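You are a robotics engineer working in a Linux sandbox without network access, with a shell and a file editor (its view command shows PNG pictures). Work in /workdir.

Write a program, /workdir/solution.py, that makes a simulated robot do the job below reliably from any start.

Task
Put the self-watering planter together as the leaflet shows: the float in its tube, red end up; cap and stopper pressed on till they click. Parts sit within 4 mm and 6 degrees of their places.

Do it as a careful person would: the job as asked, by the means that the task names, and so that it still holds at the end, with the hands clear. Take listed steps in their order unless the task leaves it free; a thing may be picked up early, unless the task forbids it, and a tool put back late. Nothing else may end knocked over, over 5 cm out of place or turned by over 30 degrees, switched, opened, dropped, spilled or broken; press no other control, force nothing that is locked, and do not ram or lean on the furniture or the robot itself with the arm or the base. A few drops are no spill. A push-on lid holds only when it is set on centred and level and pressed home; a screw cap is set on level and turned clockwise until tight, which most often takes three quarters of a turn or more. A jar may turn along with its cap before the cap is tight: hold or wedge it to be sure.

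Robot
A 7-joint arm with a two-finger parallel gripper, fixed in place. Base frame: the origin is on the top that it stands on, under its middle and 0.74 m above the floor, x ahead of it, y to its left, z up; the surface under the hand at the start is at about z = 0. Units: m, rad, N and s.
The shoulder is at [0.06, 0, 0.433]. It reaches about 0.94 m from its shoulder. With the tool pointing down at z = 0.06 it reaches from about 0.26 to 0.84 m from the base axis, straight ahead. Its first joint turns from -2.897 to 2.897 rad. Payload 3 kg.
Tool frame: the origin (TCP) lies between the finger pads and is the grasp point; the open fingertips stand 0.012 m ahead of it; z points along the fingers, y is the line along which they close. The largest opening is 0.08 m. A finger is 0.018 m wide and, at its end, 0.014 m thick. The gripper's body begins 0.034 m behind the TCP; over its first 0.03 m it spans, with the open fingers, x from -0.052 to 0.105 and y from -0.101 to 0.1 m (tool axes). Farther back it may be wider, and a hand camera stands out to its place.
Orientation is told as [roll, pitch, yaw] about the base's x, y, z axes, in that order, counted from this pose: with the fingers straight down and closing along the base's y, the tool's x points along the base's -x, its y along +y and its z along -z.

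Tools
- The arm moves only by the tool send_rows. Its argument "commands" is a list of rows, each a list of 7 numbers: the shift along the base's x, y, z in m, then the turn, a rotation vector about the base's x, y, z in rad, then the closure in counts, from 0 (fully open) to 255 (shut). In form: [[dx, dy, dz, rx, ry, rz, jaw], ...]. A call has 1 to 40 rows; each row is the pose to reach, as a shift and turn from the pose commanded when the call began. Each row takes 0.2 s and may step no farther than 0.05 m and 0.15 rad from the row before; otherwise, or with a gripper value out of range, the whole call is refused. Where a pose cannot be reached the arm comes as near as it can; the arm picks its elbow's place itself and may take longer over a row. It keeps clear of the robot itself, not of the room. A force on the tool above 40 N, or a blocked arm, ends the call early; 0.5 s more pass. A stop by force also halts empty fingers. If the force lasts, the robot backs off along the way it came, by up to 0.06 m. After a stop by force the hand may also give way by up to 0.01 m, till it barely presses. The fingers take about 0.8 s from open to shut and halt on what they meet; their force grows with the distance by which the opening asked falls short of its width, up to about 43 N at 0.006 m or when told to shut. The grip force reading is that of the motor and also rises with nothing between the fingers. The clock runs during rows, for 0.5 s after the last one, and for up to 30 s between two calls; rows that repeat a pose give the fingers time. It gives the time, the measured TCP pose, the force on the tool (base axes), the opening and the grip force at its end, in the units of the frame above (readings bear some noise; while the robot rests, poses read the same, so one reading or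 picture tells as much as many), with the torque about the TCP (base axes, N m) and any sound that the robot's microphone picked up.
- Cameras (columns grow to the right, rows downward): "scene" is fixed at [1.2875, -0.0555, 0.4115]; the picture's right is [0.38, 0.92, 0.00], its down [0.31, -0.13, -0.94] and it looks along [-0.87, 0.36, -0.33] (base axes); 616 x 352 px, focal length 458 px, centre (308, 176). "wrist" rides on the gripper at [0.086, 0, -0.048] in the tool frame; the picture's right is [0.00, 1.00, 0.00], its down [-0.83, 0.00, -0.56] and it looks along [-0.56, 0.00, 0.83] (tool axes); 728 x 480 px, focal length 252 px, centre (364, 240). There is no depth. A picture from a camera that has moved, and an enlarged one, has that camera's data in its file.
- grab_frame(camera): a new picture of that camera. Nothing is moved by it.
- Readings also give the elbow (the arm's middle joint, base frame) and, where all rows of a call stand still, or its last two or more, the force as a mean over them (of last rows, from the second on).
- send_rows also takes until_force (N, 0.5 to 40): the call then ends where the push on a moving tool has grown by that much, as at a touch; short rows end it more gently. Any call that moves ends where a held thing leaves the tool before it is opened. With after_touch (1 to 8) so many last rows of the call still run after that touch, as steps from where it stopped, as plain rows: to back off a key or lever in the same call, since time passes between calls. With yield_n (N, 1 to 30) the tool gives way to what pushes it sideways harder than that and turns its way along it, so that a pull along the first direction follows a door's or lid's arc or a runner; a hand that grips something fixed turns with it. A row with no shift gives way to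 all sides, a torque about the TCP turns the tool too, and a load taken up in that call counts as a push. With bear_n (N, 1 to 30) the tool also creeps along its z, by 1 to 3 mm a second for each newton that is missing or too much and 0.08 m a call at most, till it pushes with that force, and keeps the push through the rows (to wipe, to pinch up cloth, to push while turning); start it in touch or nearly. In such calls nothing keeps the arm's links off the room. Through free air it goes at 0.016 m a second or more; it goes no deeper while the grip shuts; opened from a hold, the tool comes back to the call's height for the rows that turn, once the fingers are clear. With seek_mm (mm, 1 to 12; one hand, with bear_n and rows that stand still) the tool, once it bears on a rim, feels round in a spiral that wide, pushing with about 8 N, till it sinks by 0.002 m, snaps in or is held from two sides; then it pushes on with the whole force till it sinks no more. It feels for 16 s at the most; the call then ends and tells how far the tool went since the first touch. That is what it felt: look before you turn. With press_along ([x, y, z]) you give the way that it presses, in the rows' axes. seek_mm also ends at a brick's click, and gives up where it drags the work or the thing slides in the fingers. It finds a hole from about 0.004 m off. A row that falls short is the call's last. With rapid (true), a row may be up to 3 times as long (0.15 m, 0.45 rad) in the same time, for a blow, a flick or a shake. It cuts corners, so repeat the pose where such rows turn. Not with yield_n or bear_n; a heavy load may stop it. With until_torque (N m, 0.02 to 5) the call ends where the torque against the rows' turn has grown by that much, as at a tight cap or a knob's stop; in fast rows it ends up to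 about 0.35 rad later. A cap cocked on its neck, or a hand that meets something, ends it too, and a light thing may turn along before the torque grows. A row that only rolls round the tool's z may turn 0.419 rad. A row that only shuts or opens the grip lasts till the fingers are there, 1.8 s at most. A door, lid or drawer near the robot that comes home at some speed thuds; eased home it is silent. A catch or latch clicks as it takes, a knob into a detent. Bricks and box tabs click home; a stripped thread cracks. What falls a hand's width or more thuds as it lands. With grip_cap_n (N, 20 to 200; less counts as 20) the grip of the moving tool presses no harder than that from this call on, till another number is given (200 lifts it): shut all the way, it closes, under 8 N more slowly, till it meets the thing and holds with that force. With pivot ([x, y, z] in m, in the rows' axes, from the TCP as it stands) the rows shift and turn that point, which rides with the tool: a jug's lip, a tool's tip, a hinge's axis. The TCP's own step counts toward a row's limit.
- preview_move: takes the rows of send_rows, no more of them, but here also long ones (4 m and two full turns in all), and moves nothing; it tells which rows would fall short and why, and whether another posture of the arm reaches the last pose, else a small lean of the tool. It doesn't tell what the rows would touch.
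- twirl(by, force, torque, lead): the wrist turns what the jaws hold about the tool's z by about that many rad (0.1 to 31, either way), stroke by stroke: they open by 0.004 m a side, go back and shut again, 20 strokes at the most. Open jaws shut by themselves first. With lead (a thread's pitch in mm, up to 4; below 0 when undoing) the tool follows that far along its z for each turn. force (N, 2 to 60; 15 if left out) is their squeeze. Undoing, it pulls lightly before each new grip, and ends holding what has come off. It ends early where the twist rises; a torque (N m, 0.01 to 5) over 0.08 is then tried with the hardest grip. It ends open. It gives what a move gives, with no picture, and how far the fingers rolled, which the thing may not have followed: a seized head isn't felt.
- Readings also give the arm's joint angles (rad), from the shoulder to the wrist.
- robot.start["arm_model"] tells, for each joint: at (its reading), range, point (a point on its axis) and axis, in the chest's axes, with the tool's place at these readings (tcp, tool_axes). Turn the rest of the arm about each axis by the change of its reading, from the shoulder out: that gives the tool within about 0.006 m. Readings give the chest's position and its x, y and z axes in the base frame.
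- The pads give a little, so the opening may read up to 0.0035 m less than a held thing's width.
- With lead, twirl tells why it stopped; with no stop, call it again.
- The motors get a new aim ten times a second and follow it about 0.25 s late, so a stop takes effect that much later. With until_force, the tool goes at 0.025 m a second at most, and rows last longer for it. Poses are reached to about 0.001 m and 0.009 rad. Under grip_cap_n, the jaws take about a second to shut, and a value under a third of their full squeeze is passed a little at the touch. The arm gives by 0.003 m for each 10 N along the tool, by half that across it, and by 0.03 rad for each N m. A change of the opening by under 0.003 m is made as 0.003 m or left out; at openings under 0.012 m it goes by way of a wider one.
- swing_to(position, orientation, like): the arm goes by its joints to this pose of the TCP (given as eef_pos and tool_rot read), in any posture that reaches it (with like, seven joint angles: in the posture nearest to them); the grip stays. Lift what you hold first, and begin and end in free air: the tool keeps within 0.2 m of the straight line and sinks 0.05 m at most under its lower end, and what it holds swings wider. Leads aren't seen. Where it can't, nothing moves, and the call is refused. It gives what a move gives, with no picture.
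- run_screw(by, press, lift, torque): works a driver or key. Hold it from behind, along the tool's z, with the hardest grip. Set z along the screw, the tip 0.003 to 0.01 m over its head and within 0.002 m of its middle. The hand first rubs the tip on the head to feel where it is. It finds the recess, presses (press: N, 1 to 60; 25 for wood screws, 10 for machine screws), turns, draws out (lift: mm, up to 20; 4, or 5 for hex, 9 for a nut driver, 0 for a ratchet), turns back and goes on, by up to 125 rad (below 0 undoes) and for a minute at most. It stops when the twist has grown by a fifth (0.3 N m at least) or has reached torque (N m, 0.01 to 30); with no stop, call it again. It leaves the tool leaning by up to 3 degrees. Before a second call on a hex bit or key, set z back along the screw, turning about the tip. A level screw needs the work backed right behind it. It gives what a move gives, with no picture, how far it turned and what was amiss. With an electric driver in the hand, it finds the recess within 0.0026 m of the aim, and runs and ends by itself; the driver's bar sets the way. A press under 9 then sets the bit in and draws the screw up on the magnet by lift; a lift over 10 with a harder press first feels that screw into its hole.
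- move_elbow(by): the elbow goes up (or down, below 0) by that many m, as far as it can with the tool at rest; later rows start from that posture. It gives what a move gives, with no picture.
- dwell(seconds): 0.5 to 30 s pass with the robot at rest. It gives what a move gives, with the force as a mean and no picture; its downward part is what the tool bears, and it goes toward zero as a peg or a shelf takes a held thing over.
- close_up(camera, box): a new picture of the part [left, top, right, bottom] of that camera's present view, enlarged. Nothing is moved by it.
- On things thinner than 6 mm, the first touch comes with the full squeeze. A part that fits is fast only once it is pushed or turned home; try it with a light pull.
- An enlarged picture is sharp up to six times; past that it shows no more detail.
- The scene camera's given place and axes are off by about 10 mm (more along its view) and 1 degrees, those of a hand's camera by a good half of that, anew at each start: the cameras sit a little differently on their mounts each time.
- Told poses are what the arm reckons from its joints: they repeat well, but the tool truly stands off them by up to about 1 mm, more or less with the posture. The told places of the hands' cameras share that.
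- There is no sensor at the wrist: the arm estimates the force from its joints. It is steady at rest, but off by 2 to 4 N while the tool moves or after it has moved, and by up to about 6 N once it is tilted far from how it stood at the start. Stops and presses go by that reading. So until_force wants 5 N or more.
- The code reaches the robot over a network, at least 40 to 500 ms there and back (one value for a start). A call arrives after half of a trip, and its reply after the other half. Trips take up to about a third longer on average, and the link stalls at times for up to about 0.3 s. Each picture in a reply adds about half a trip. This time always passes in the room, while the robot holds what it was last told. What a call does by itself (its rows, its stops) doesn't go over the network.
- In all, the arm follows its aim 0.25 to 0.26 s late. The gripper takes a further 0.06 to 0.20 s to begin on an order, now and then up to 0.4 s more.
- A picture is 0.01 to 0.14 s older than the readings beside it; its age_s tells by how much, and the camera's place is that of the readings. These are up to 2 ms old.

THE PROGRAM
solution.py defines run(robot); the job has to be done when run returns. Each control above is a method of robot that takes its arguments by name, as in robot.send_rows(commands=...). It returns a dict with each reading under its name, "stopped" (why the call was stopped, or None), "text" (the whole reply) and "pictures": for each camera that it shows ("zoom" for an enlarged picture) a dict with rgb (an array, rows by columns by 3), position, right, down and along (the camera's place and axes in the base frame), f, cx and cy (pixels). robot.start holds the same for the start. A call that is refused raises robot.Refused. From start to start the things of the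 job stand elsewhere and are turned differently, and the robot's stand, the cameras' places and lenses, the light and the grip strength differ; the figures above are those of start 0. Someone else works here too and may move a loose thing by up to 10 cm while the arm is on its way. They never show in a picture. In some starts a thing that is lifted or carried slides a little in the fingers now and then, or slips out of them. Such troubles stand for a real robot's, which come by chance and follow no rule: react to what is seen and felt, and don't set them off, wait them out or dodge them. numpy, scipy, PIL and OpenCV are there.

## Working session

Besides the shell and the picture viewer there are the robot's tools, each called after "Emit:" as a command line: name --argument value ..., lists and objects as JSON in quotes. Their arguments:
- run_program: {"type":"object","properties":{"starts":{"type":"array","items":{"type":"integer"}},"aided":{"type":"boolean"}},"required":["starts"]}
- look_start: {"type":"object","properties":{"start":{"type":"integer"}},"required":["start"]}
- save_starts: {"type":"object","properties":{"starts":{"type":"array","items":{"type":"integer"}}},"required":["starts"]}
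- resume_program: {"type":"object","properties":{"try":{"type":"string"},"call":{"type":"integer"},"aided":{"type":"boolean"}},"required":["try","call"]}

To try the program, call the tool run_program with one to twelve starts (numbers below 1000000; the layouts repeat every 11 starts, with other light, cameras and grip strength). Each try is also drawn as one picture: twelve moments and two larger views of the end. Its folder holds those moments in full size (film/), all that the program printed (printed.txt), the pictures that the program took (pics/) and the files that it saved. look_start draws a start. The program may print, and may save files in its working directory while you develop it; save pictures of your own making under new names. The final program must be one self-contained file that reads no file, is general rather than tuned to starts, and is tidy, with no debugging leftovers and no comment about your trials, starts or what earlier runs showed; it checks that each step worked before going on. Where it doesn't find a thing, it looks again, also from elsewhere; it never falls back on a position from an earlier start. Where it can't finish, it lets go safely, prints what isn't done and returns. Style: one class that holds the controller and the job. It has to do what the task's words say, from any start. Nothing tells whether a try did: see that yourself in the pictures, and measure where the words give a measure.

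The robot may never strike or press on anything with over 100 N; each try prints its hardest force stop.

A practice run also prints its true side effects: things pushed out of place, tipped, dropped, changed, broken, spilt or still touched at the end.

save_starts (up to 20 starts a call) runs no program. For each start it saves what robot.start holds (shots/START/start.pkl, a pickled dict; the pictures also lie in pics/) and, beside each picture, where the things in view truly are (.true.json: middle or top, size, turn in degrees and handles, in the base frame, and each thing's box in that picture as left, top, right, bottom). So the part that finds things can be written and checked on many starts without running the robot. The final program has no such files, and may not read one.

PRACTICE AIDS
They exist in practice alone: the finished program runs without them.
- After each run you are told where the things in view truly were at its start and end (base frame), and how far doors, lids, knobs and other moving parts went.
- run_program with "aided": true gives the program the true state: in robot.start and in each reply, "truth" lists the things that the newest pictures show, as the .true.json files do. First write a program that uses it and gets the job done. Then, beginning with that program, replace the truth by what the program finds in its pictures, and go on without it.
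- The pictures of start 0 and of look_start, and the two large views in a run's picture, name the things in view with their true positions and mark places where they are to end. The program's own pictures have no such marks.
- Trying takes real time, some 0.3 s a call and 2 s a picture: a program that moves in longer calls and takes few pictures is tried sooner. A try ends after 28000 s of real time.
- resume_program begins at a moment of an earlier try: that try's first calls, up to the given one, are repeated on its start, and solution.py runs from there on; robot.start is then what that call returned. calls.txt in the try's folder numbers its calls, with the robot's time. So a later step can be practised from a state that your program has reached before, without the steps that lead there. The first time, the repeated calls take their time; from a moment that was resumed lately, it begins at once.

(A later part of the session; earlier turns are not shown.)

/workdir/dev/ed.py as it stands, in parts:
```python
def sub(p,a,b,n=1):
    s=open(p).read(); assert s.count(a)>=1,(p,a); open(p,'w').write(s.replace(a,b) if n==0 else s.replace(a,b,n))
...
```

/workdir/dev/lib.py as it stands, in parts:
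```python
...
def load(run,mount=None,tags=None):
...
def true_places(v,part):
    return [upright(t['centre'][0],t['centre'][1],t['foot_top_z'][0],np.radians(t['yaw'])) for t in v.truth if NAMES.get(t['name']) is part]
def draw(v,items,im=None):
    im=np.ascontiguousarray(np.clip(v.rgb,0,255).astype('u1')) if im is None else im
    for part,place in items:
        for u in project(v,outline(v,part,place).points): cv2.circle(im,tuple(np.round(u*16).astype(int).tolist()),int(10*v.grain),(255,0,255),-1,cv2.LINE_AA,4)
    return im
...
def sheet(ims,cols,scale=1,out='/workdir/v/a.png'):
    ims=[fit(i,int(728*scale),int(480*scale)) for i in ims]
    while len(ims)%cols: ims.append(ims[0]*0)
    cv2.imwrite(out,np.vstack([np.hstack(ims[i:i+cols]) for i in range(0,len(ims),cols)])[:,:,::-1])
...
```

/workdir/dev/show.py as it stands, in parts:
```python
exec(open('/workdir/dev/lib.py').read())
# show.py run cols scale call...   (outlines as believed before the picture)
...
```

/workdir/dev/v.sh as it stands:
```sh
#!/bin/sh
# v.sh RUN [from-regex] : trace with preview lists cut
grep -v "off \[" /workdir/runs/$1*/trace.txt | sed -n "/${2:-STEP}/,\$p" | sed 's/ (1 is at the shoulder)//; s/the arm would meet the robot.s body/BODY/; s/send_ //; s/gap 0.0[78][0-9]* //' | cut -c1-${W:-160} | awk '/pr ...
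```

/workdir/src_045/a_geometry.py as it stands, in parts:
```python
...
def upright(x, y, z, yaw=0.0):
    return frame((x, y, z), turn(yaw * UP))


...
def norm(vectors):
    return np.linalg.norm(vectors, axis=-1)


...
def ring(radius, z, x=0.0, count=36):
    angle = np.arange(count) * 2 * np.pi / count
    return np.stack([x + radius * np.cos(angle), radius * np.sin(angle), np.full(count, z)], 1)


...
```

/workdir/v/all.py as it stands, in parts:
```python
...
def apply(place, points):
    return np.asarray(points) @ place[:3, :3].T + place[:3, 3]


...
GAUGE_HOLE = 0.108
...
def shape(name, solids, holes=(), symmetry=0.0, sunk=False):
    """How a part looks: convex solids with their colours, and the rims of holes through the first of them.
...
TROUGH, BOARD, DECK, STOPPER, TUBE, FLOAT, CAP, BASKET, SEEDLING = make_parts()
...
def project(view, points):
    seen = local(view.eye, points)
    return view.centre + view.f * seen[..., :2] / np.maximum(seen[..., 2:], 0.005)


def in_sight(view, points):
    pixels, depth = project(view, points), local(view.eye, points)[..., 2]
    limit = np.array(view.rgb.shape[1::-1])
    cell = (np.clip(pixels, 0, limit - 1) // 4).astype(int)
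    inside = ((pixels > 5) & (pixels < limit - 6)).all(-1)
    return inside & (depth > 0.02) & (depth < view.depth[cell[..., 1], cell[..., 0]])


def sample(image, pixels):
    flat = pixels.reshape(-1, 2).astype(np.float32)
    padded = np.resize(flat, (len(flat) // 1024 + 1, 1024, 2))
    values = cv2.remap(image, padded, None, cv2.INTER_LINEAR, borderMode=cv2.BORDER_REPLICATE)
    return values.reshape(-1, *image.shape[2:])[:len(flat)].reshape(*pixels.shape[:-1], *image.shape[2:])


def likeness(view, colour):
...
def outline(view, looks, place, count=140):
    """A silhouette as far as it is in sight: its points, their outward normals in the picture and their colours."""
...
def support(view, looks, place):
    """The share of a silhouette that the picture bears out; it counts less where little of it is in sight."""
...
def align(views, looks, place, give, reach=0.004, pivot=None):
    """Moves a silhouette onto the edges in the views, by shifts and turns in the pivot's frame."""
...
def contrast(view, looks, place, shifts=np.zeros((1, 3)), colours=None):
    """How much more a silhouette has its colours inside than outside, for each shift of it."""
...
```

View /workdir/v/a.png

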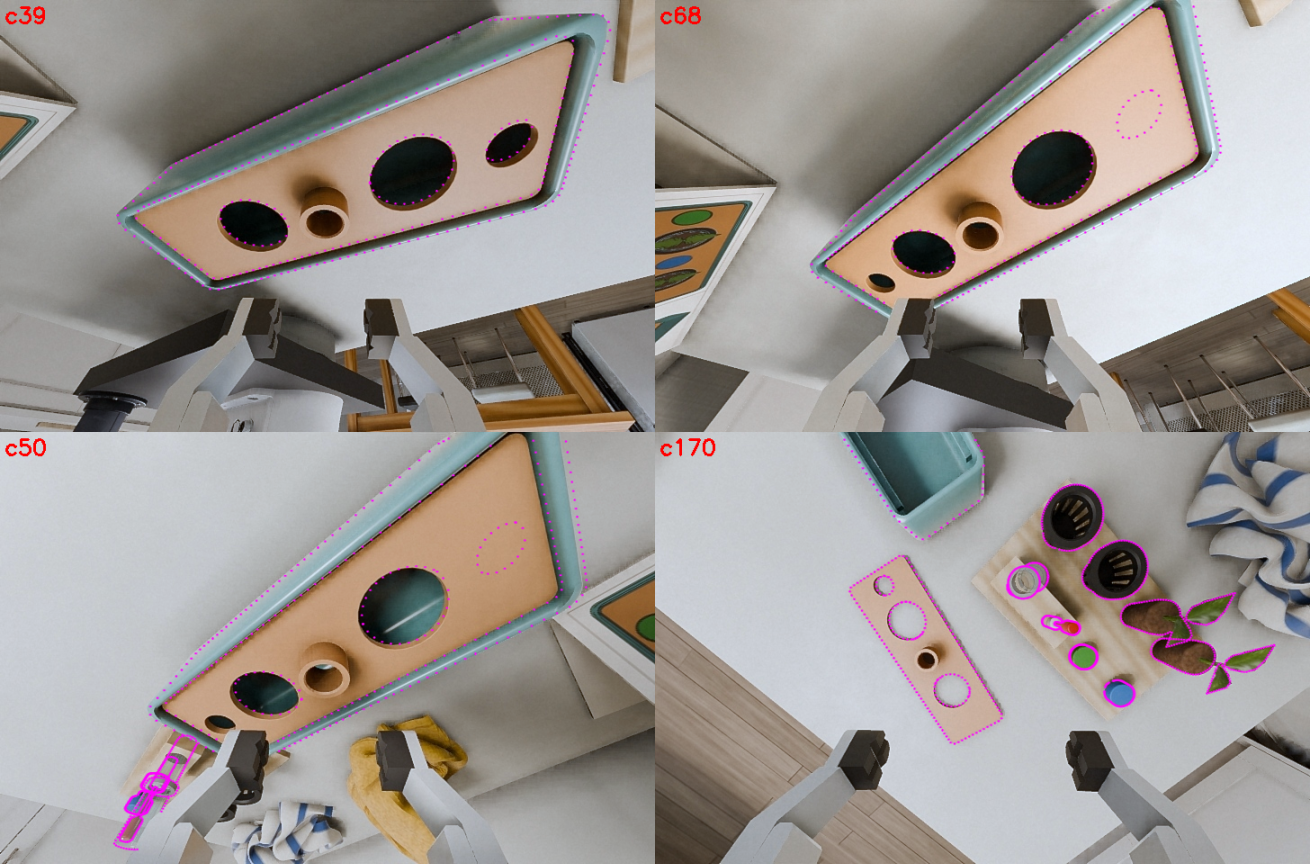

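```bash
cd /workdir; sed -n 1,116p src/c_vision.py; sed -n 153,177p src/c_vision.py; sed -n 253,404p src/c_vision.py
```

```text
# ---------------------------------------------------------------- vision

# How much a pixel looks like a colour, from its log(red/green), log(blue/green) and brightness.
COLOURS = {
    'teal': lambda r, b, v: ramp(r, -0.04, -0.2) * ramp(b, 0.33, 0.22) * ramp(b, -0.3, -0.18),
    'clay': lambda r, b, v: ramp(r + 0.35 * b, 0.05, 0.12) * ramp(r - b, 0.25, 0.5) * ramp(r, 0.85, 0.7),
    'wood': lambda r, b, v: ramp(r - b, 0.08, 0.2) * ramp(r, 0.3, 0.24) * ramp(r, -0.04, 0.02),
    'blue': lambda r, b, v: ramp(r, -0.2, -0.45) * ramp(b, 0.15, 0.3),
    'green': lambda r, b, v: ramp(r, -0.04, -0.16) * ramp(b, -0.1, -0.24),
    'red': lambda r, b, v: ramp(r, 0.5, 0.9),
    'pink': lambda r, b, v: ramp(r + b, 0.08, 0.25),
    'black': lambda r, b, v: ramp(v, 85, 45) * ramp(abs(r - b), 0.45, 0.2) * ramp(abs(r), 0.3, 0.15),
    'rubber': lambda r, b, v: ramp(v, 110, 70),
    'soil': lambda r, b, v: ramp(r + 0.35 * b, 0.09, 0.17) * ramp(r + b, -0.32, -0.16) * ramp(v, 115, 75),
    'neutral': lambda r, b, v: ramp(abs(r + 0.01), 0.06, 0.025) * ramp(abs(b - 0.025), 0.07, 0.035) * ramp(v, 60, 85),
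    'smoke': lambda r, b, v: ramp(b - r, -0.2, 0.0) * ramp(b - r, 0.35, 0.22) * ramp(v, 45, 70),
}
HAZE = np.array([119, 132, 137])


def colour_cast(rgb):
    """The gains that make the nearly grey pixels of a picture grey."""
    pixels = rgb[::4, ::4].reshape(-1, 3) + 1.0
    grey = pixels[(np.ptp(pixels, axis=1) < 0.22 * pixels.max(1)) & (pixels.min(1) > 70)]
    return 1 / np.median(grey / grey.mean(1, keepdims=True), axis=0)


def make_view(picture, gains, mount):
    """A picture with its camera; told is the camera's given frame, eye the corrected one."""
    axes = np.stack([picture['right'], picture['down'], picture['along']], 1)
    told = frame(picture['position'], Rotation.from_matrix(axes).as_matrix())
    exposure = np.clip(165 / np.percentile(picture['rgb'][::4, ::4].mean(-1), 85), 1, 2)
    height, width = picture['rgb'].shape[:2]
    return SimpleNamespace(rgb=(picture['rgb'] * gains * exposure).astype(np.float32), told=told, eye=told @ mount,
                           f=picture['f'], centre=np.array([picture['cx'], picture['cy']]) - 0.5, maps={},
                           grain=np.sqrt(max(1.0, picture['f'] / 252)), depth=np.full((height // 4, width // 4), 9.0))


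def screened(view, bodies):
    """The view, knowing what the bodies (frame, boxes) hide from it."""
    rows, columns = view.depth.shape
    directions = rays(view, np.stack(np.meshgrid(np.arange(columns), np.arange(rows)), -1) * 4 + 1.5)
    depth = np.full(view.depth.shape, 9.0)
    for place, boxes in bodies:
        start, along = local(place, view.eye[:3, 3]), directions @ place[:3, :3] + 1e-9
        for middle, half in boxes:
            a, b = (middle - half - start) / along, (middle + half - start) / along
            enter, leave = np.minimum(a, b).max(-1), np.maximum(a, b).min(-1)
            depth = np.minimum(depth, np.where((enter < leave) & (enter > 0), enter, 9.0))
    return SimpleNamespace(**{**vars(view), 'depth': np.minimum(view.depth, cv2.erode(depth, np.ones((3, 3))))})


def rays(view, pixels):
    slope = (pixels - view.centre) / view.f
    return np.concatenate([slope, np.ones_like(slope[..., :1])], -1) @ view.eye[:3, :3].T


def project(view, points):
    seen = local(view.eye, points)
    return view.centre + view.f * seen[..., :2] / np.maximum(seen[..., 2:], 0.005)


def in_sight(view, points):
    pixels, depth = project(view, points), local(view.eye, points)[..., 2]
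    limit = np.array(view.rgb.shape[1::-1])
    cell = (np.clip(pixels, 0, limit - 1) // 4).astype(int)
    inside = ((pixels > 5) & (pixels < limit - 6)).all(-1)
    return inside & (depth > 0.02) & (depth < view.depth[cell[..., 1], cell[..., 0]])


def sample(image, pixels):
    flat = pixels.reshape(-1, 2).astype(np.float32)
    padded = np.resize(flat, (len(flat) // 1024 + 1, 1024, 2))
    values = cv2.remap(image, padded, None, cv2.INTER_LINEAR, borderMode=cv2.BORDER_REPLICATE)
    return values.reshape(-1, *image.shape[2:])[:len(flat)].reshape(*pixels.shape[:-1], *image.shape[2:])


def likeness(view, colour):
    if not view.maps:
        smooth = view.maps['smooth'] = cv2.GaussianBlur(view.rgb, (0, 0), 0.6 * view.grain)
        log = np.log(smooth + 6)
        view.maps['tones'] = log[..., 0] - log[..., 1], log[..., 2] - log[..., 1], smooth.mean(-1)
    if colour not in view.maps:
        view.maps[colour] = COLOURS[colour](*view.maps['tones']).astype(np.float32)
    return view.maps[colour]


def veiled(inside, outside):
    """How much colours look like their neighbours seen through the clear tube."""
    seen, expected = (step - 0.7 * step.mean(-1, keepdims=True) for step in (inside - outside, 0.55 * (HAZE - outside)))
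    return np.maximum(2 * (seen * expected).sum(-1) / (norm(seen) ** 2 + norm(expected) ** 2 + 10), 0)


def blinded(view, colours, things):
    """The view, blind to these colours where they belong to the things, given as (looks, place)."""
    for looks, place in things:
        for solid, colour in looks.solids:
            if colour in colours:
                hull = cv2.convexHull(project(view, apply(place, solid)).round().astype(np.int32))
                cv2.polylines(cv2.fillConvexPoly(likeness(view, colour), hull, 0), [hull], True, 0, 3)
    return view


def polygon_sides(polygon):
    """Length and outward normal of each side."""
    sides = np.roll(polygon, -1, 0) - polygon
    lengths = norm(sides) + 1e-9
    normals = sides[:, ::-1] * [1, -1] / lengths[:, None]
    return lengths, normals * np.sign(((polygon - polygon.mean(0)) * normals).sum())


def within(polygon, pixels):
    return ((pixels[:, None] - polygon) * polygon_sides(polygon)[1]).sum(-1).max(1) < 0.5

def find_edges(view, line, reach):
    """How far (pixels) the picture's edge lies from each point of an outline, up to reach (m); nan where none shows."""
    pitch = view.grain / 2
    steps = int(max(reach * view.f / np.median(local(view.eye, line.points)[:, 2]) / pitch, 3)) + 6
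    offsets = np.arange(-steps, steps + 1) * pitch
    pixels = project(view, line.points)[:, None] + offsets[:, None] * line.normals[:, None]
    sideways = 3 * pitch * line.normals[:, None, ::-1] * [1, -1]
    profile = sum(sample(view.rgb, pixels + k * sideways) for k in (-1, 0, 1)) / 3
    slope = norm(profile[:, 8:-4] - profile[:, 4:-8])
    change = np.ones_like(slope)
    for colour in set(line.colours) & COLOURS.keys():
        like = sample(likeness(view, colour), pixels[line.colours == colour])
        change[line.colours == colour] = (like[:, :-12] + like[:, 2:-10] - like[:, 12:] - like[:, 10:-2]) / 2
    glass = line.colours == 'glass'
    change[glass] = veiled(profile[glass, :-12], profile[glass, 12:]) - 0.2
    offsets = offsets[6:-6]
    peak = np.zeros(slope.shape, bool)
    peak[:, 1:-1] = (slope[:, 1:-1] >= slope[:, :-2]) & (slope[:, 1:-1] > slope[:, 2:])
    merit = (peak & (change > 0.3) & (slope > 7)) * change * np.sqrt(slope) * (1 - 0.5 * abs(offsets) / offsets[-1])
    rows, best = np.arange(len(slope)), np.clip(merit.argmax(1), 1, len(offsets) - 2)
    before, at, after = (slope[rows, best + k] for k in (-1, 0, 1))
    fine = 0.5 * (before - after) / np.minimum(before - 2 * at + after, -1e-6)
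    return np.where(merit.max(1) > 0, offsets[best] + pitch * fine, np.nan)


def search_step(looks):
    return np.clip(np.sort(looks.size)[1] / 10, 0.002, 0.008)


def colour_scores(view, looks, rest, grid):
    """How well a part that lies so suits the picture's colours at each point of a grid."""
    inner = (0.8 * looks.solids[0][0] + 0.2 * looks.core)[::len(looks.solids[0][0]) // 12 + 1]
    filled = sample(likeness(view, looks.colour), project(view, grid[:, None] + apply(rest, inner))).mean(1)
    cells, scores = np.argsort(-filled)[:min((filled > 0.4).sum(), 5000)], np.zeros(len(grid))
    tiles = np.unique(grid[cells] // max(0.08, looks.size[0]), axis=0, return_inverse=True)[1].ravel()
    for tile in np.unique(tiles):
        group = cells[tiles == tile]
        middle = grid[group].mean(0)
        scores[group] = contrast(view, looks, frame(middle) @ rest, grid[group] - middle, {looks.colour})
    return scores


def glass_scores(view, looks, rest, grid):
    turns = Rotation.from_matrix([rest[:3, :3]] * len(grid))
    return glass_fill([view], looks, grid + apply(rest, looks.core), turns) - 0.2


def matches(view, looks, rests, near, radius):
    """The few places whose silhouettes suit the picture best; rests are the ways to lie at x = y = 0."""
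    score, step = (glass_scores, 0.004) if looks.colour == 'glass' else (colour_scores, search_step(looks))
    line = np.arange(-radius, radius + step, step)
    grid = np.stack(np.meshgrid(near[0] + line, near[1] + line, [0.0]), -1).reshape(-1, 3)
    grid = grid[(abs(project(view, grid + rests[0][2, 3] * UP) - view.centre) < 1.3 * view.centre).all(1)]
    scores, best = np.array([score(view, looks, rest, grid) for rest in rests if len(grid)]), []
    while len(best) < 5 and scores.max(initial=0) > 0.25:
        index, cell = np.unravel_index(scores.argmax(), scores.shape)
        best.append(frame(grid[cell]) @ rests[index])
        for row, rest in zip(scores, rests):
            row[norm(grid + apply(rest, looks.core) - apply(best[-1], looks.core)) < 6 * step] = 0
    return best


def settled(view, looks, place, level):
    """A place moved along the line of sight till its origin is at that level."""
    ray = apply(place, looks.core) - view.eye[:3, 3]
    return frame(ray * (level - place[2, 3]) / ray[2]) @ place


def right_way(views, looks, place):
    """The place, turned end for end or upside down where the part's holes or its mouth tell so."""
    if looks.holes:
        turned = place @ upright(0, 0, 0, np.pi)
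        before, after = (max(contrast(view, looks, option)[0] for view in views) for option in (place, turned))
        return turned if after > before + 0.015 else place
    if looks is CAP:
        flipped = place @ frame(2 * looks.middle, turn([0, np.pi, 0]))
        facing, averted = sorted((place, flipped), key=lambda option: local(option, views[-1].eye[:3, 3])[2])
        return facing if support(views[-1], CAP_MOUTH, facing) > 0.5 else averted
    return place


def detect(view, looks, rests, near, radius, ground=lambda point: 0.0):
    """(support, place) of whatever resembles a part, the best first; ground gives the level under a point."""
    found = []
    for place in matches(view, looks, [frame(ground(near) * UP) @ rest for rest in rests], near, radius):
        place = settled(view, looks, place, place[2, 3] + ground(place[:3, 3]) - ground(near))
        if looks.symmetry and looks.size[0] < 1.2 * looks.size[1]:
            place = max((place @ upright(0, 0, 0, spin) for spin in np.arange(12) * np.pi / 12),
                        key=lambda spun: contrast(view, looks, spun)[0])
        give = (0.01, 0.01, 0.008 * (looks.size[0] > 0.1), 0, 0, 0.2 if looks.symmetry or tilt(place) > 0.5 else 0)
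        place = align([view], looks, place, give, max(0.004, 0.04 * looks.size[0]))
        if looks.holes:
            place = align([view], looks, right_way([view], looks, place), give)
        found.append((support(view, looks, place), place))
    return sorted(found, key=lambda entry: -entry[0])


def fill(views, looks, middles, turns):
    """How well a part fills its colours in the views, for many places of its first solid's middle and many turns."""
    total, core = 0, looks.core
    for index, (solid, colour) in enumerate(looks.solids):
        if colour in COLOURS:
            skin = solid[::len(solid) // 24 | 1] - solid.mean(0)
            outward = skin / np.maximum(np.ptp(solid, axis=0), 0.01)
            outward *= search_step(looks) / norm(outward)[:, None]
            points = np.vstack([0.5 * skin, skin - 0.7 * outward, skin + 1.5 * outward]) + solid.mean(0) - core
            points = middles[:, None] + points @ turns.as_matrix().transpose(0, 2, 1)
            weights = np.repeat([0.4, 1, -0.7], len(skin)) / len(skin) * (0.4 if index else 1)
            for view in views:
                like = sample(likeness(view, colour), project(view, points))
                total += np.where(in_sight(view, points), like, 0.4) @ weights
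    return total


def glass_fill(views, looks, middles, turns):
    """The same for the clear tube: by the veil inside its outline, and by its opaque collar."""
    axes, total = turns.apply(UP), 0
    radius, length = looks.size[1:] / 2
    angles = np.r_[np.tile([1.57, -1.57], 8), -0.6, 0, 0.6, 2.54, 3.14, 3.74][:, None]
    stations = np.r_[np.repeat([-0.85, -0.65, -0.45, -0.2, 0.3, 0.48, 0.66, 0.85], 2), 1, 1, 1, -1, -1, -1][:, None]
    for view in views:
        sight = unit(middles - view.eye[:3, 3])
        side = unit(np.cross(axes, sight))
        along, front = np.cross(sight, side), np.cross(axes, side)
        outward = np.cos(angles) * along[:, None] + np.sin(angles) * side[:, None]
        radial = unit(outward - (outward * axes[:, None]).sum(-1, keepdims=True) * axes[:, None])
        rim = middles[:, None] + length * stations * axes[:, None] + radius * radial
        inside, outside = (sample(likeness(view, 'smooth'), project(view, rim + step * outward))
                           for step in (-0.003, 0.002))
        total += np.where(in_sight(view, rim), veiled(inside, outside), 0.25).mean(1)
        band = np.cos(angles[-6:-3] * 1.7) * front[:, None] + np.sin(angles[-6:-3] * 1.7) * side[:, None]
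        for level, reach, weight in ((0.004, 0.015, 0.3), (-0.004, radius, -0.1), (0.012, radius, -0.1)):
            points = (middles + level * axes)[:, None] + reach * band
            total += weight * sample(likeness(view, 'neutral'), project(view, points)).mean(1)
    return total


def snug(views, looks, hints):
    """The place in which a part best fills its colours, at any level and attitude near the hints' lines of sight."""
    rng, eye, starts = np.random.default_rng(0), views[0].eye[:3, 3], np.resize(hints, (12000, 4, 4))
    sights = starts[:, :3, :3] @ looks.core + starts[:, :3, 3] - eye
    middles = eye + sights * (rng.uniform(0.003, 0.12, (len(starts), 1)) - eye[2]) / sights[:, 2:]
    turns = Rotation.from_matrix(starts[:, :3, :3])
    for kept in np.geomspace(600, 50, 14).astype(int):
        count = len(middles)
        sizes = 10 ** rng.uniform(-1.5, 0, (2, count, 1)) * (np.arange(count) > kept)[:, None]
        middles = middles + sizes[0] * rng.normal(0, 4 * search_step(looks), (count, 3))
        turns = Rotation.from_rotvec(sizes[1] * rng.normal(0, 0.4 if looks.holes else 2, (count, 3))) * turns
        scores = (glass_fill if looks.colour == 'glass' else fill)(views, looks, middles, turns)
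        best = np.resize(np.argsort(-scores)[:kept], 2500)
        middles, turns = middles[best], turns[best]
    return frame(middles[0], turns[0].as_matrix()) @ frame(-looks.core)


def locate(views, looks, hints, ground):
    """(support, place) of a find that is fitted to several views: resting as a hint has it, or else freely.

    A place counts less where the part is upside down, or hasn't the ground right under it.
    """
    points, core = np.vstack([solid for solid, _ in looks.solids]), frame(looks.core)

    def quality(place):
        aloft = abs(apply(place, points)[:, 2].min() - ground(apply(place, looks.core)))
        doubt = 0.15 * ramp(aloft, 0.002, 0.007) + max(0, -place[2, 2]) * (0.2 if looks.middle[2] > 0.03 else 0.03)
        return np.mean([support(view, looks, place) for view in views]) - doubt

    fits = [align(views, looks, place, (0.005, 0.005, 0, 0, 0, 0.1 * (looks.symmetry or tilt(place) > 0.5)), 0.006)
            for place in hints]
    rated, free = [(quality(place), place) for place in fits], snug(views, looks, hints)
    for flip in (0,) if looks.holes else (0, np.pi):
        start = free @ core @ frame(axes=turn([0, flip, 0])) @ np.linalg.inv(core)
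        place = align(views, looks, start, (0.004, 0.004, 0.004, 0.1, 0.1, 0.1), 1.5 * search_step(looks))
        rated.append((quality(place) - 0.06, place))
    place = max(rated, key=lambda entry: entry[0])[1]
    return np.mean([support(view, looks, place) for view in views]), right_way(views, looks, place)
```

```bash
cd /workdir; W=170 dev/v.sh 045_start205 | grep -v "^   #" | sed -n 35,90p; sed -n 1,108p src/b_parts.py | grep -n -i "deck\|hole"; cat dev/lib.py | head -60
```

```text
low_way #132 0.6s [[0.31, 0.26, 0.13, 0.69], [0.53, 0.09, 0.13, 0.65]]
sight_load #135 0.1s ('deck@[0.53  0.088 0.046] err[ 0.2 -1.5 -0.8] dyaw-0.4 tilt1.0/1', np.float64(0.48))
lower #137 0.0s (True, 'deck', array([ 0.4,  0.2, -0.6]), 0, array([0.66, 0.02, 0.  ]))
insert #139 1.2s (True, 'deck')
find_planter #148 1.3s (True, 'trough@[0.305 0.264 0.035] err[-0.2 -1.4  0. ] dyaw0.4 tilt0.0/0')
locate 3 1 0.25 [0.53  0.089 0.012] 0
find #176 10.2s (False, 'deck@[0.53  0.089 0.012] err[-0.1 -1.6  0. ] dyaw-1.0 tilt0.0/0')
pick #176 10.2s (False, 'deck', '')
locate 3 1 0.39 [0.53  0.089 0.013] 0
find #204 10.7s (False, 'deck@[0.53  0.089 0.012] err[-0.1 -1.6  0. ] dyaw-1.0 tilt0.0/0')
pick #204 10.7s (False, 'deck', '')
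6:BASKET_HOLES = (0.056, -0.056)
7:GAUGE_HOLE = 0.108
12:def shape(name, solids, holes=(), symmetry=0.0, sunk=False):
13:    """How a part looks: convex solids with their colours, and the rims of holes through the first of them.
18:    return SimpleNamespace(name=name, solids=solids, holes=holes, symmetry=symmetry, sunk=sunk, colour=colour,
56:    bores = list(zip((*BASKET_HOLES, GAUGE_HOLE), (0.025, 0.025, 0.0123)))
57:    holes = [(ring(radius, 0, x), ring(radius, 0.005, x)) for x, radius in bores]
61:    deck = part(shape('deck', plate, holes, 2 * np.pi),
63:                shape('deck', plate, holes, 2 * np.pi, sunk=True), sure=0.72, stances=gentle(0.0075))
106:    return trough, board, deck, stopper, tube, float_, cap, basket, seedling
import pickle,glob,sys,time,os,json
src=''.join(open(f).read() for f in sorted(glob.glob('/workdir/src/*.py')))
exec(compile(src,'/workdir/v/all.py','exec'),globals()); open('/workdir/v/all.py','w').write(src)
np.set_printoptions(precision=3,suppress=True,linewidth=170)
NAMES={'planter trough':TROUGH,'planter deck':DECK,'filler stopper':STOPPER,'gauge tube':TUBE,'gauge float':FLOAT,'gauge cap':CAP,'net basket':BASKET,'seedling plug':SEEDLING,'seedling board':BOARD}
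PARTS={p.name:p for p in NAMES.values()}
def load(run,mount=None,tags=None):
    L=pickle.load(open(glob.glob(f'/workdir/runs/{run}*/log.pkl')[0],'rb')); out={}; gains=None
    for e in L:
        p=e['pics'].get('zoom') or e['pics'].get('wrist')
        if p is None or 'scene' in e['pics']: continue
        if gains is None and 'gains' not in e: gains=colour_cast(p['rgb'])
        if tags and e['tag'] not in tags: continue
        if isinstance(p['rgb'],bytes): p['rgb']=cv2.imdecode(np.frombuffer(p['rgb'],'u1'),1)
        T=frame(e['pos'],Rotation.from_euler('xyz',e['rot']).as_matrix()@FINGERS_DOWN)
        v=screened(make_view(p,e.get('gains',gains),e['mount'] if mount is None else mount),[(T,finger_boxes(e['gap'])),(np.eye(4),[MOUNTING_PLATE,POLE])]); v.truth=e['truth']; v.tool=T; v.gap=e['gap']; v.e=e
        tag=e['tag']
        while tag in out: tag+="'"
        out[tag]=v
    return out
def true_places(v,part):
    return [upright(t['centre'][0],t['centre'][1],t['foot_top_z'][0],np.radians(t['yaw'])) for t in v.truth if NAMES.get(t['name']) is part]
def draw(v,items,im=None):
    im=np.ascontiguousarray(np.clip(v.rgb,0,255).astype('u1')) if im is None else im
    for part,place in items:
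        for u in project(v,outline(v,part,place).points): cv2.circle(im,tuple(np.round(u*16).astype(int).tolist()),int(10*v.grain),(255,0,255),-1,cv2.LINE_AA,4)
    return im
def fit(i,w=728,h=480):
    s=min(w/i.shape[1],h/i.shape[0]); i=cv2.resize(i,None,fx=s,fy=s,interpolation=cv2.INTER_AREA)[:h,:w]; o=np.zeros((h,w,3),'u1'); o[:i.shape[0],:i.shape[1]]=i; return o
def sheet(ims,cols,scale=1,out='/workdir/v/a.png'):
    ims=[fit(i,int(728*scale),int(480*scale)) for i in ims]
    while len(ims)%cols: ims.append(ims[0]*0)
    cv2.imwrite(out,np.vstack([np.hstack(ims[i:i+cols]) for i in range(0,len(ims),cols)])[:,:,::-1])
def raw_pics(run):
    out={}
    for f in sorted(glob.glob(f'/workdir/runs/{run}*/pics/*.png')):
        j=json.load(open(f[:-3]+'json')); j['rgb']=cv2.imread(f)[:,:,::-1].copy(); out[os.path.basename(f)[:-4]]=j
    return out
```

```bash
cd /workdir/dev; cat > t60.py <<'E'
exec(open('/workdir/dev/lib.py').read())
run='045_start205'
V=load(run)
tags=[t for t in V if 149<=int(t[1:].strip("'"))<=204]
print(tags)
ims=[]
for t in tags[:8]:
    v=V[t]
    p=true_places(v,DECK)
    if not p: continue
    p=p[0]
    f=align([v],DECK,p,(0.005,0.005,0,0,0,0.05))
    c=project(v,apply(f,[[0.085,0.0,0.005],[-0.1,0,0.005],[0,0.06,0]]))
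    like=likeness(v,'clay')
    print(t,round(support(v,DECK,f),2),[ (sample(v.maps['smooth'],c[i:i+1])[0].round(), np.round([sample(m,c[i:i+1])[0] for m in v.maps['tones']],2)) for i in range(3)], v.e['gains'])
    ims+= [draw(v,[]), np.repeat((like*255).astype('u1')[...,None],3,2)]
sheet(ims[:8],4,0.5)
E
python3 t60.py
```

```text
['c152', 'c155', 'c158', 'c161', 'c164', 'c167', 'c170', 'c173', 'c176', 'c180', 'c183', 'c186', 'c189', 'c192', 'c195', 'c198', 'c201', 'c204']
c152 0.05 [(array([199., 171., 151.], dtype=float32), array([  0.15,  -0.12, 173.59], dtype=float32)), (array([203., 176., 158.], dtype=float32), array([  0.14,  -0.1 , 178.88], dtype=float32)), (array([197., 200., 206.], dtype=float32), array([ -0.02,   0.03, 201.14], dtype=float32))] [0.912 1.002 1.104]
c155 0.53 [(array([183., 143., 111.], dtype=float32), array([  0.24,  -0.25, 145.77], dtype=float32)), (array([201., 171., 153.], dtype=float32), array([  0.15,  -0.11, 175.12], dtype=float32)), (array([193., 196., 201.], dtype=float32), array([ -0.02,   0.03, 196.7 ], dtype=float32))] [0.912 1.002 1.104]
c158 0.08 [(array([206., 176., 157.], dtype=float32), array([  0.16,  -0.11, 179.48], dtype=float32)), (array([211., 183., 166.], dtype=float32), array([  0.14,  -0.09, 186.53], dtype=float32)), (array([207., 212., 219.], dtype=float32), array([ -0.02,   0.03, 212.68], dtype=float32))] [0.912 1.002 1.104]
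c161 0.09 [(array([204., 175., 157.], dtype=float32), array([  0.15,  -0.11, 178.83], dtype=float32)), (array([206., 179., 163.], dtype=float32), array([  0.13,  -0.09, 182.95], dtype=float32)), (array([203., 207., 214.], dtype=float32), array([ -0.02,   0.03, 208.38], dtype=float32))] [0.912 1.002 1.104]
c164 0.1 [(array([218., 185., 161.], dtype=float32), array([  0.16,  -0.13, 187.84], dtype=float32)), (array([216., 188., 172.], dtype=float32), array([  0.13,  -0.09, 191.57], dtype=float32)), (array([213., 217., 225.], dtype=float32), array([ -0.02,   0.03, 218.47], dtype=float32))] [0.912 1.002 1.104]
c167 0.24 [(array([208., 179., 156.], dtype=float32), array([  0.15,  -0.13, 180.99], dtype=float32)), (array([52., 47., 44.], dtype=float32), array([ 0.09, -0.06, 47.75], dtype=float32)), (array([213., 217., 224.], dtype=float32), array([ -0.02,   0.03, 217.91], dtype=float32))] [0.912 1.002 1.104]
c170 0.02 [(array([202., 177., 158.], dtype=float32), array([  0.13,  -0.1 , 179.08], dtype=float32)), (array([203., 177., 161.], dtype=float32), array([  0.13,  -0.09, 180.02], dtype=float32)), (array([202., 206., 212.], dtype=float32), array([ -0.02,   0.03, 206.45], dtype=float32))] [0.912 1.002 1.104]
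c173 0.36 [(array([222., 185., 158.], dtype=float32), array([  0.18,  -0.15, 188.74], dtype=float32)), (array([216., 182., 155.], dtype=float32), array([  0.17,  -0.15, 184.32], dtype=float32)), (array([215., 219., 227.], dtype=float32), array([ -0.02,   0.04, 220.44], dtype=float32))] [0.912 1.002 1.104]
```

View /workdir/v/a.png

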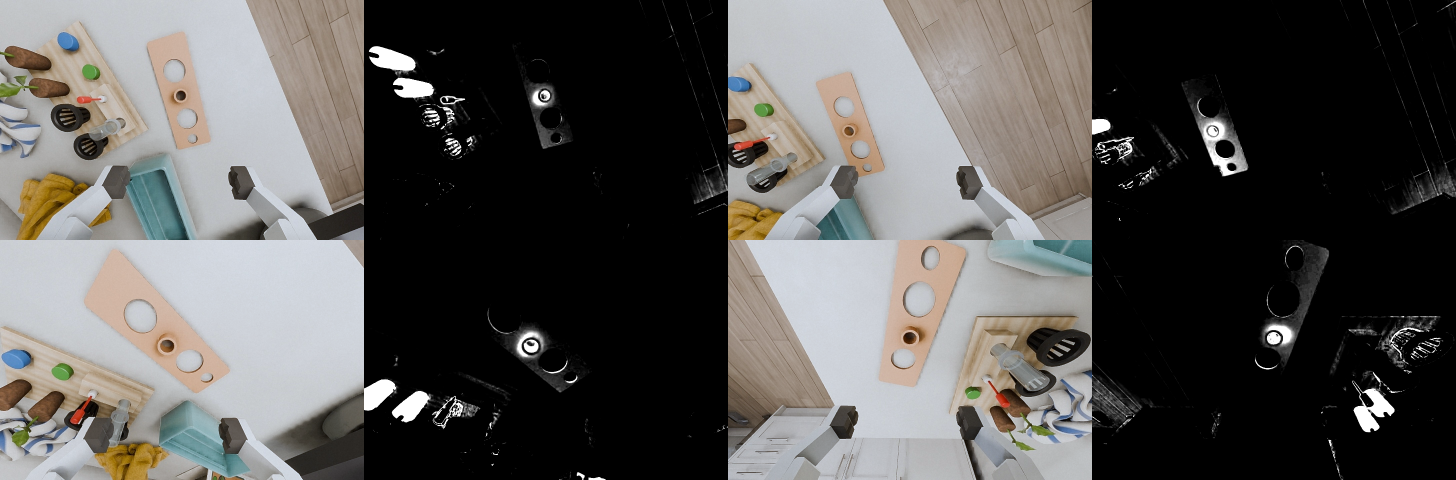

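```bash
cd /workdir/dev; cat > t61.py <<'E'
exec(open('/workdir/dev/lib.py').read())
import collections
rows=[]
rng=np.random.default_rng(0)
deckpts=np.array([[x,y,0.005] for x in (-0.12,-0.1,-0.09,-0.022,0.022,0.088) for y in (-0.025,0.025)])
boardpts=np.array([[x,y,0.008] for x in np.linspace(-0.1,0.1,6) for y in np.linspace(-0.05,0.05,4)])
for d in sorted(glob.glob('/workdir/runs/04[0-9]_*')+glob.glob('/workdir/runs/03[3-9]_*')):
    if not os.path.exists(d+'/log.pkl'): continue
    run=os.path.basename(d)
    L=pickle.load(open(d+'/log.pkl','rb'))
    tags=[e['tag'] for e in L if 'scene' not in e['pics']][:22]
    del L
    try: V=load(run,tags=tags)
    except Exception as ex: print(run,ex); continue
    for t,v in V.items():
        p=true_places(v,DECK)
        if not p: continue
        likeness(v,'clay'); P=apply(p[0],deckpts); ok=in_sight(v,P)
        if ok.sum()<6: continue
        T=np.stack([sample(m,project(v,P[ok])) for m in v.maps['tones']],1)
        rows.append((run,t,np.median(T,0),np.median(sample(v.maps['clay'],project(v,P[ok])))))
pickle.dump(rows,open('/workdir/v/decktones.pkl','wb'))
by=collections.defaultdict(list)
for r in rows: by[r[0]].append(r)
for run,rs in by.items():
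    w=min(rs,key=lambda r:r[3]); print(run,len(rs),w[1],w[2].round(2),round(float(w[3]),2), 'median',round(float(np.median([r[3] for r in rs])),2))
E
timeout 550 python3 t61.py | awk '{print}' | sort -k8 | head -70
```

```text
045_start206 12 c46 [ 0.39 -0.79 89.  ] 0.8 median 1.0
045_start205 18 c34 [  0.13  -0.09 200.22] 0.0 median 0.51
033_start27 11 c39 [  0.1   -0.05 178.23] 0.0 median 1.0
045_start203 9 c47 [  0.14  -0.08 187.48] 0.0 median 1.0
033_start26 10 c10 [ 0.42 -1.1  47.12] 0.02 median 0.69
034_start32 11 c27 [ 0.43 -1.09 61.81] 0.07 median 1.0
033_start35 13 c39 [  0.16  -0.14 185.35] 0.17 median 1.0
033_start32 11 c27 [ 0.42 -1.06 62.18] 0.18 median 1.0
045_start204 13 c53 [  0.16  -0.22 113.69] 0.28 median 1.0
033_start29 14 c38 [  0.18  -0.16 157.13] 0.35 median 1.0
045_start210 13 c43 [  0.18  -0.16 153.43] 0.37 median 1.0
033_start28 11 c40 [  0.19  -0.17 166.32] 0.43 median 1.0
039_start195 7 c52 [  0.19  -0.18 136.66] 0.48 median 1.0
045_start201 15 c144 [  0.19  -0.18 170.74] 0.51 median 1.0
033_start34 15 c38 [  0.2   -0.2  158.52] 0.57 median 1.0
033_start31 12 c10 [ 0.44 -0.98 61.86] 0.64 median 1.0
034_start28 13 c44 [  0.23  -0.24 148.85] 0.65 median 1.0
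045_start202 9 c34 [ 0.45 -0.98 66.91] 0.74 median 1.0
045_start209 9 c44 [  0.23  -0.23 141.71] 0.83 median 1.0
044_start195 13 c66 [  0.22  -0.24 145.61] 0.84 median 1.0
045_start208 11 c10 [ 0.38 -0.74 40.15] 0.86 median 1.0
044_start30 13 c27 [ 0.42 -0.86 47.98] 0.94 median 1.0
033_start25 13 c31 [ 0.39 -0.8  59.37] 0.96 median 1.0
037_start41 15 c35 [  0.23  -0.27 142.18] 0.96 median 1.0
037_start30 7 c27 [ 0.42 -0.82 46.15] 0.99 median 1.0
045_start207 13 c62 [  0.24  -0.26 133.08] 0.99 median 1.0
033_start30 7 c10 [ 0.4  -0.66 70.25] 1.0 median 1.0
033_start33 9 c10 [ 0.37 -0.58 61.35] 1.0 median 1.0
034_start30 2 c10 [ 0.39 -0.7  69.51] 1.0 median 1.0
034_start41 3 c10 [ 0.36 -0.59 97.69] 1.0 median 1.0
044_start52 11 c184 [ 0.37 -0.55 98.89] 1.0 median 1.0
044_start74 14 c5 [ 0.37 -0.48 87.76] 1.0 median 1.0
045_start200 12 c10 [ 0.38 -0.72 77.96] 1.0 median 1.0
039_start30 9 c10 [ 0.41 -0.69 66.3 ] 1.0 median 1.0
039_start74 10 c12 [ 0.37 -0.59 90.3 ] 1.0 median 1.0
```

```bash
cd /workdir/dev; cat > t62.py <<'E'
exec(open('/workdir/dev/lib.py').read())
rng=np.random.default_rng(0)
deckpts=np.array([[x,y,0.005] for x in (-0.12,-0.11,-0.1,-0.09,-0.022,0.022,0.088) for y in (-0.028,-0.02,0.02,0.028)])
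D,B,O=[],[],[]
for d in sorted(glob.glob('/workdir/runs/04[45]_*')+glob.glob('/workdir/runs/033_*')):
    if not os.path.exists(d+'/log.pkl'): continue
    run=os.path.basename(d)
    L=pickle.load(open(d+'/log.pkl','rb'))
    tags=[e['tag'] for e in L if 'scene' not in e['pics']][:18]
    del L
    V=load(run,tags=tags)
    for t,v in V.items():
        likeness(v,'clay'); tones=np.stack(v.maps['tones'],-1)
        p=true_places(v,DECK); mask=np.ones(tones.shape[:2],'u1')
        for part in (DECK,SEEDLING,FLOAT):
            for q in true_places(v,part):
                for solid,_ in part.solids:
                    cv2.fillConvexPoly(mask,cv2.convexHull(project(v,apply(q,solid)).round().astype(np.int32)),0)
        mask=cv2.erode(mask,np.ones((13,13)))
        if p:
            P=apply(p[0],deckpts); ok=in_sight(v,P)
            if ok.sum()>5: D.append(sample(tones,project(v,P[ok])))
            o=tones[mask>0]; O.append(o[rng.integers(0,len(o),3000)])
D,O=np.vstack(D),np.vstack(O)
np.savez('/workdir/v/tones.npz',D=D,O=O)
E
timeout 550 python3 t62.py; cat > t63.py <<'E'
import numpy as np,cv2
z=np.load('/workdir/v/tones.npz'); D,O=z['D'],z['O']
ims=[]
for lo,hi in ((0,70),(70,110),(110,140),(140,160),(160,180),(180,260)):
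    def H(X):
        X=X[(X[:,2]>=lo)&(X[:,2]<hi)]
        return np.histogram2d(X[:,0],-X[:,1],bins=(130,130),range=((-0.05,0.6),(-0.1,1.2)))[0]
    d,o=H(D),H(O)
    im=np.zeros((130,130,3),'u1'); im[...,2]=np.clip(90*np.log1p(d)+60*(d>0),0,255); im[...,1]=np.clip(35*np.log1p(o),0,255)
    im=cv2.resize(im[::-1],None,fx=3.4,fy=3.4,interpolation=0)
    for r in np.arange(0,0.6,0.1): y=int((0.6-r)/0.65*442); cv2.line(im,(0,y),(442,y),(70,70,70)); cv2.putText(im,'%.1f'%r,(0,y),0,0.4,(255,255,255))
    for b in np.arange(0,1.2,0.2): x=int((b+0.1)/1.3*442); cv2.line(im,(x,0),(x,442),(70,70,70)); cv2.putText(im,'%.1f'%b,(x,438),0,0.4,(255,255,255))
    cv2.putText(im,f'v {lo}-{hi}',(200,20),0,0.6,(255,255,255)); ims.append(im)
cv2.imwrite('/workdir/v/a.png',np.vstack([np.hstack(ims[:3]),np.hstack(ims[3:])]))
E
python3 t63.py
```

```text
(no output)
```

View /workdir/v/a.png

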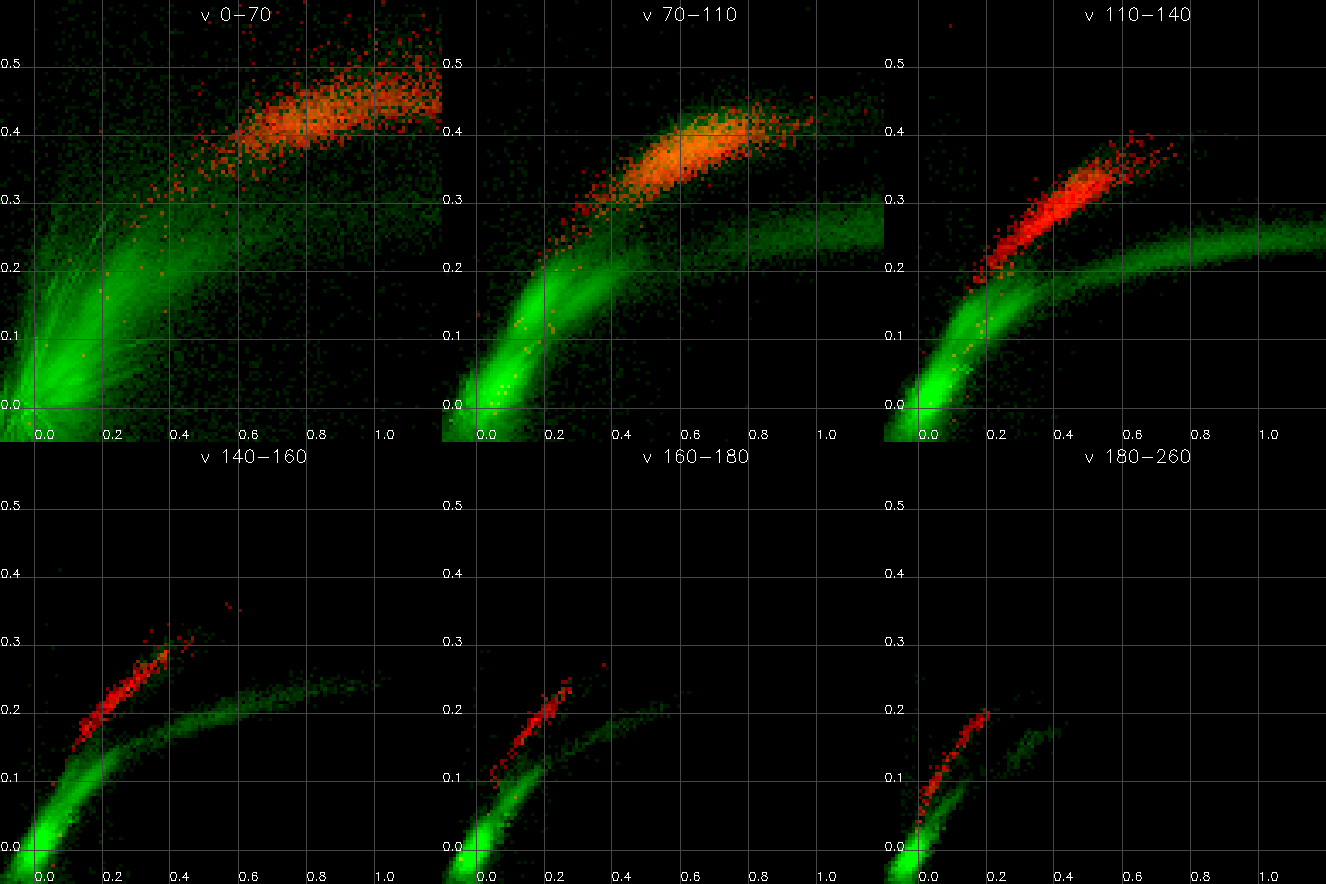

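```bash
cd /workdir; cat > dev/t64.py <<'E'
import numpy as np
def ramp(x,a,b): return np.clip((x-a)/(b-a),0,1)
z=np.load('/workdir/v/tones.npz'); D,O=z['D'],z['O']
old=lambda r,b,v: ramp(r + 0.35 * b, 0.05, 0.12) * ramp(r - b, 0.25, 0.5) * ramp(r, 0.85, 0.7)
new=lambda r,b,v: ramp(r-np.interp(-b,(0,0.2,0.5,1.1),(0.035,0.16,0.27,0.36)),-0.02,0.025)*ramp(r-np.interp(v,(90,190),(0.25,0.05)),-0.03,0.03)*ramp(r,0.85,0.7)
for f in (old,new):
    print([ (round(float(f(*D[(D[:,2]>=lo)&(D[:,2]<hi)].T).mean()),2), round(float(f(*O[(O[:,2]>=lo)&(O[:,2]<hi)].T).mean()),3)) for lo,hi in ((0,70),(70,110),(110,140),(140,160),(160,180),(180,260))])
E
python3 dev/t64.py; sed -n 50,66p src/b_parts.py; grep -n "clay" src/*.py
```

```text
[(0.8, 0.072), (0.95, 0.076), (0.97, 0.011), (0.79, 0.002), (0.48, 0.0), (0.14, 0.0)]
[(0.98, 0.063), (0.97, 0.035), (0.98, 0.005), (0.99, 0.002), (0.98, 0.001), (0.93, 0.001)]
    board = part(shape('board', [(np.vstack([rounded_rectangle(0.27, 0.16, 0.001, z) for z in (0, 0.009)]), 'wood')],
                       symmetry=np.pi),
                 np.vstack([board_top, box_skin(RACK)]), sure=0.5)

    plate = [(np.vstack([rounded_rectangle(0.2553, 0.0853, 0.007, z) for z in (0, 0.005)]), 'clay'),
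             (lathe((0.0152, 0.005), (0.0152, 0.024)), 'clay')]
    bores = list(zip((*BASKET_HOLES, GAUGE_HOLE), (0.025, 0.025, 0.0123)))
    holes = [(ring(radius, 0, x), ring(radius, 0.005, x)) for x, radius in bores]
    top = box_skin(box((-0.128, 0.128), (-0.043, 0.043), (0.005, 0.005)))
    for x, radius in bores:
        top = top[norm(top[:, :2] - [x, 0]) > radius]
    deck = part(shape('deck', plate, holes, 2 * np.pi),
                np.vstack([top, round_skin((0.0152, 0.005), (0.0152, 0.024), (0.011, 0.024))]),
                shape('deck', plate, holes, 2 * np.pi, sunk=True), sure=0.72, stances=gentle(0.0075))

    head = (lathe((0.0143, 0.009), (0.0153, 0.01), (0.0153, 0.0228), (0.0141, 0.024)), 'blue')
    stopper = part(shape('stopper', [head, (lathe((0.0096, 0), (0.0096, 0.009)), 'blue')]),
src/b_parts.py:54:    plate = [(np.vstack([rounded_rectangle(0.2553, 0.0853, 0.007, z) for z in (0, 0.005)]), 'clay'),
src/b_parts.py:55:             (lathe((0.0152, 0.005), (0.0152, 0.024)), 'clay')]
src/c_vision.py:8:    'clay': lambda r, b, v: ramp(r + 0.35 * b, 0.05, 0.12) * ramp(r - b, 0.25, 0.5) * ramp(r, 0.85, 0.7),
```

```bash
cd /workdir; cat > /tmp/e.py <<'E'
exec(open('dev/ed.py').read())
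sub(C,"""    'clay': lambda r, b, v: ramp(r + 0.35 * b, 0.05, 0.12) * ramp(r - b, 0.25, 0.5) * ramp(r, 0.85, 0.7),
""","""    'clay': lambda r, b, v: (ramp(r - np.interp(-b, (0, 0.2, 0.5, 1.1), (0.035, 0.16, 0.27, 0.36)), -0.02, 0.025)
                             * ramp(r - np.interp(v, (90, 190), (0.25, 0.05)), -0.03, 0.03) * ramp(r, 0.85, 0.7)),
""")
sub(C,"""        before, after = (max(contrast(view, looks, option)[0] for view in views) for option in (place, turned))
        return turned if after > before + 0.015 else place
""","""        spots = (apply(option, ring(0.005, 0.0025, GAUGE_HOLE, count=8)) for option in (place, turned))
        before, after = (coloured_share(views, looks.colour, points) for points in spots)
        return turned if after < before - 0.25 else place
""")
sub(C,"""def right_way(""",'''def coloured_share(views, colour, points):
    """How many of the points have a colour; those out of sight count little, and as undecided."""
    seen = np.concatenate([sample(likeness(view, colour), project(view, points))[in_sight(view, points)]
                           for view in views])
    return (seen.sum() + 0.6) / (len(seen) + 1)


def right_way(''')
E
python3 /tmp/e.py; grep -n "^def ring" -A4 src/a_geometry.py; cd dev; cat > t65.py <<'E'
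exec(open('/workdir/dev/lib.py').read())
import collections
n=collections.Counter(); bad=[]
for d in sorted(glob.glob('/workdir/runs/04[45]_*')+glob.glob('/workdir/runs/033_*')):
    if not os.path.exists(d+'/log.pkl'): continue
    run=os.path.basename(d)
    L=pickle.load(open(d+'/log.pkl','rb'))
    tags=[e['tag'] for e in L if 'scene' not in e['pics']][:20]
    del L
    V=load(run,tags=tags)
    for t,v in V.items():
        p=true_places(v,DECK)
        if not p or v.e['held']: continue
        p=p[0]
        looks=DECK.seated if p[2,3]>0.05 else DECK
        if outline(v,looks,p).share<0.6 or norm(v.eye[:3,3]-p[:3,3])>0.6: continue
        f=align([v],looks,p,(0.005,0.005,0,0,0,0.03)); s=support(v,looks,f)
        a=right_way([v],looks,f) is f; g=f@upright(0,0,0,np.pi); b=right_way([v],looks,g) is not g
        n[(bool(a),bool(b),s>0.5)]+=1
        if not(a and b) or s<0.5: bad.append((run,t,bool(a),bool(b),round(float(s),2)))
print(n); print(bad)
E
timeout 550 python3 t65.py
```

```text
71:def ring(radius, z, x=0.0, count=36):
72-    angle = np.arange(count) * 2 * np.pi / count
73-    return np.stack([x + radius * np.cos(angle), radius * np.sin(angle), np.full(count, z)], 1)
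74-
75-
Counter({(True, True, np.True_): 207, (True, True, np.False_): 4, (True, False, np.True_): 3, (True, False, np.False_): 1})
[('033_start28', 'c1109', True, False, 0.29), ('033_start29', 'c68', True, False, 0.71), ('033_start33', 'c65', True, False, 0.87), ('033_start34', 'c59', True, True, 0.3), ('033_start35', 'c5', True, True, 0.43), ('033_start35', 'c7', True, True, 0.41), ('044_start195', 'c35', True, False, 0.95), ('045_start210', 'c52', True, True, 0.04)]
```

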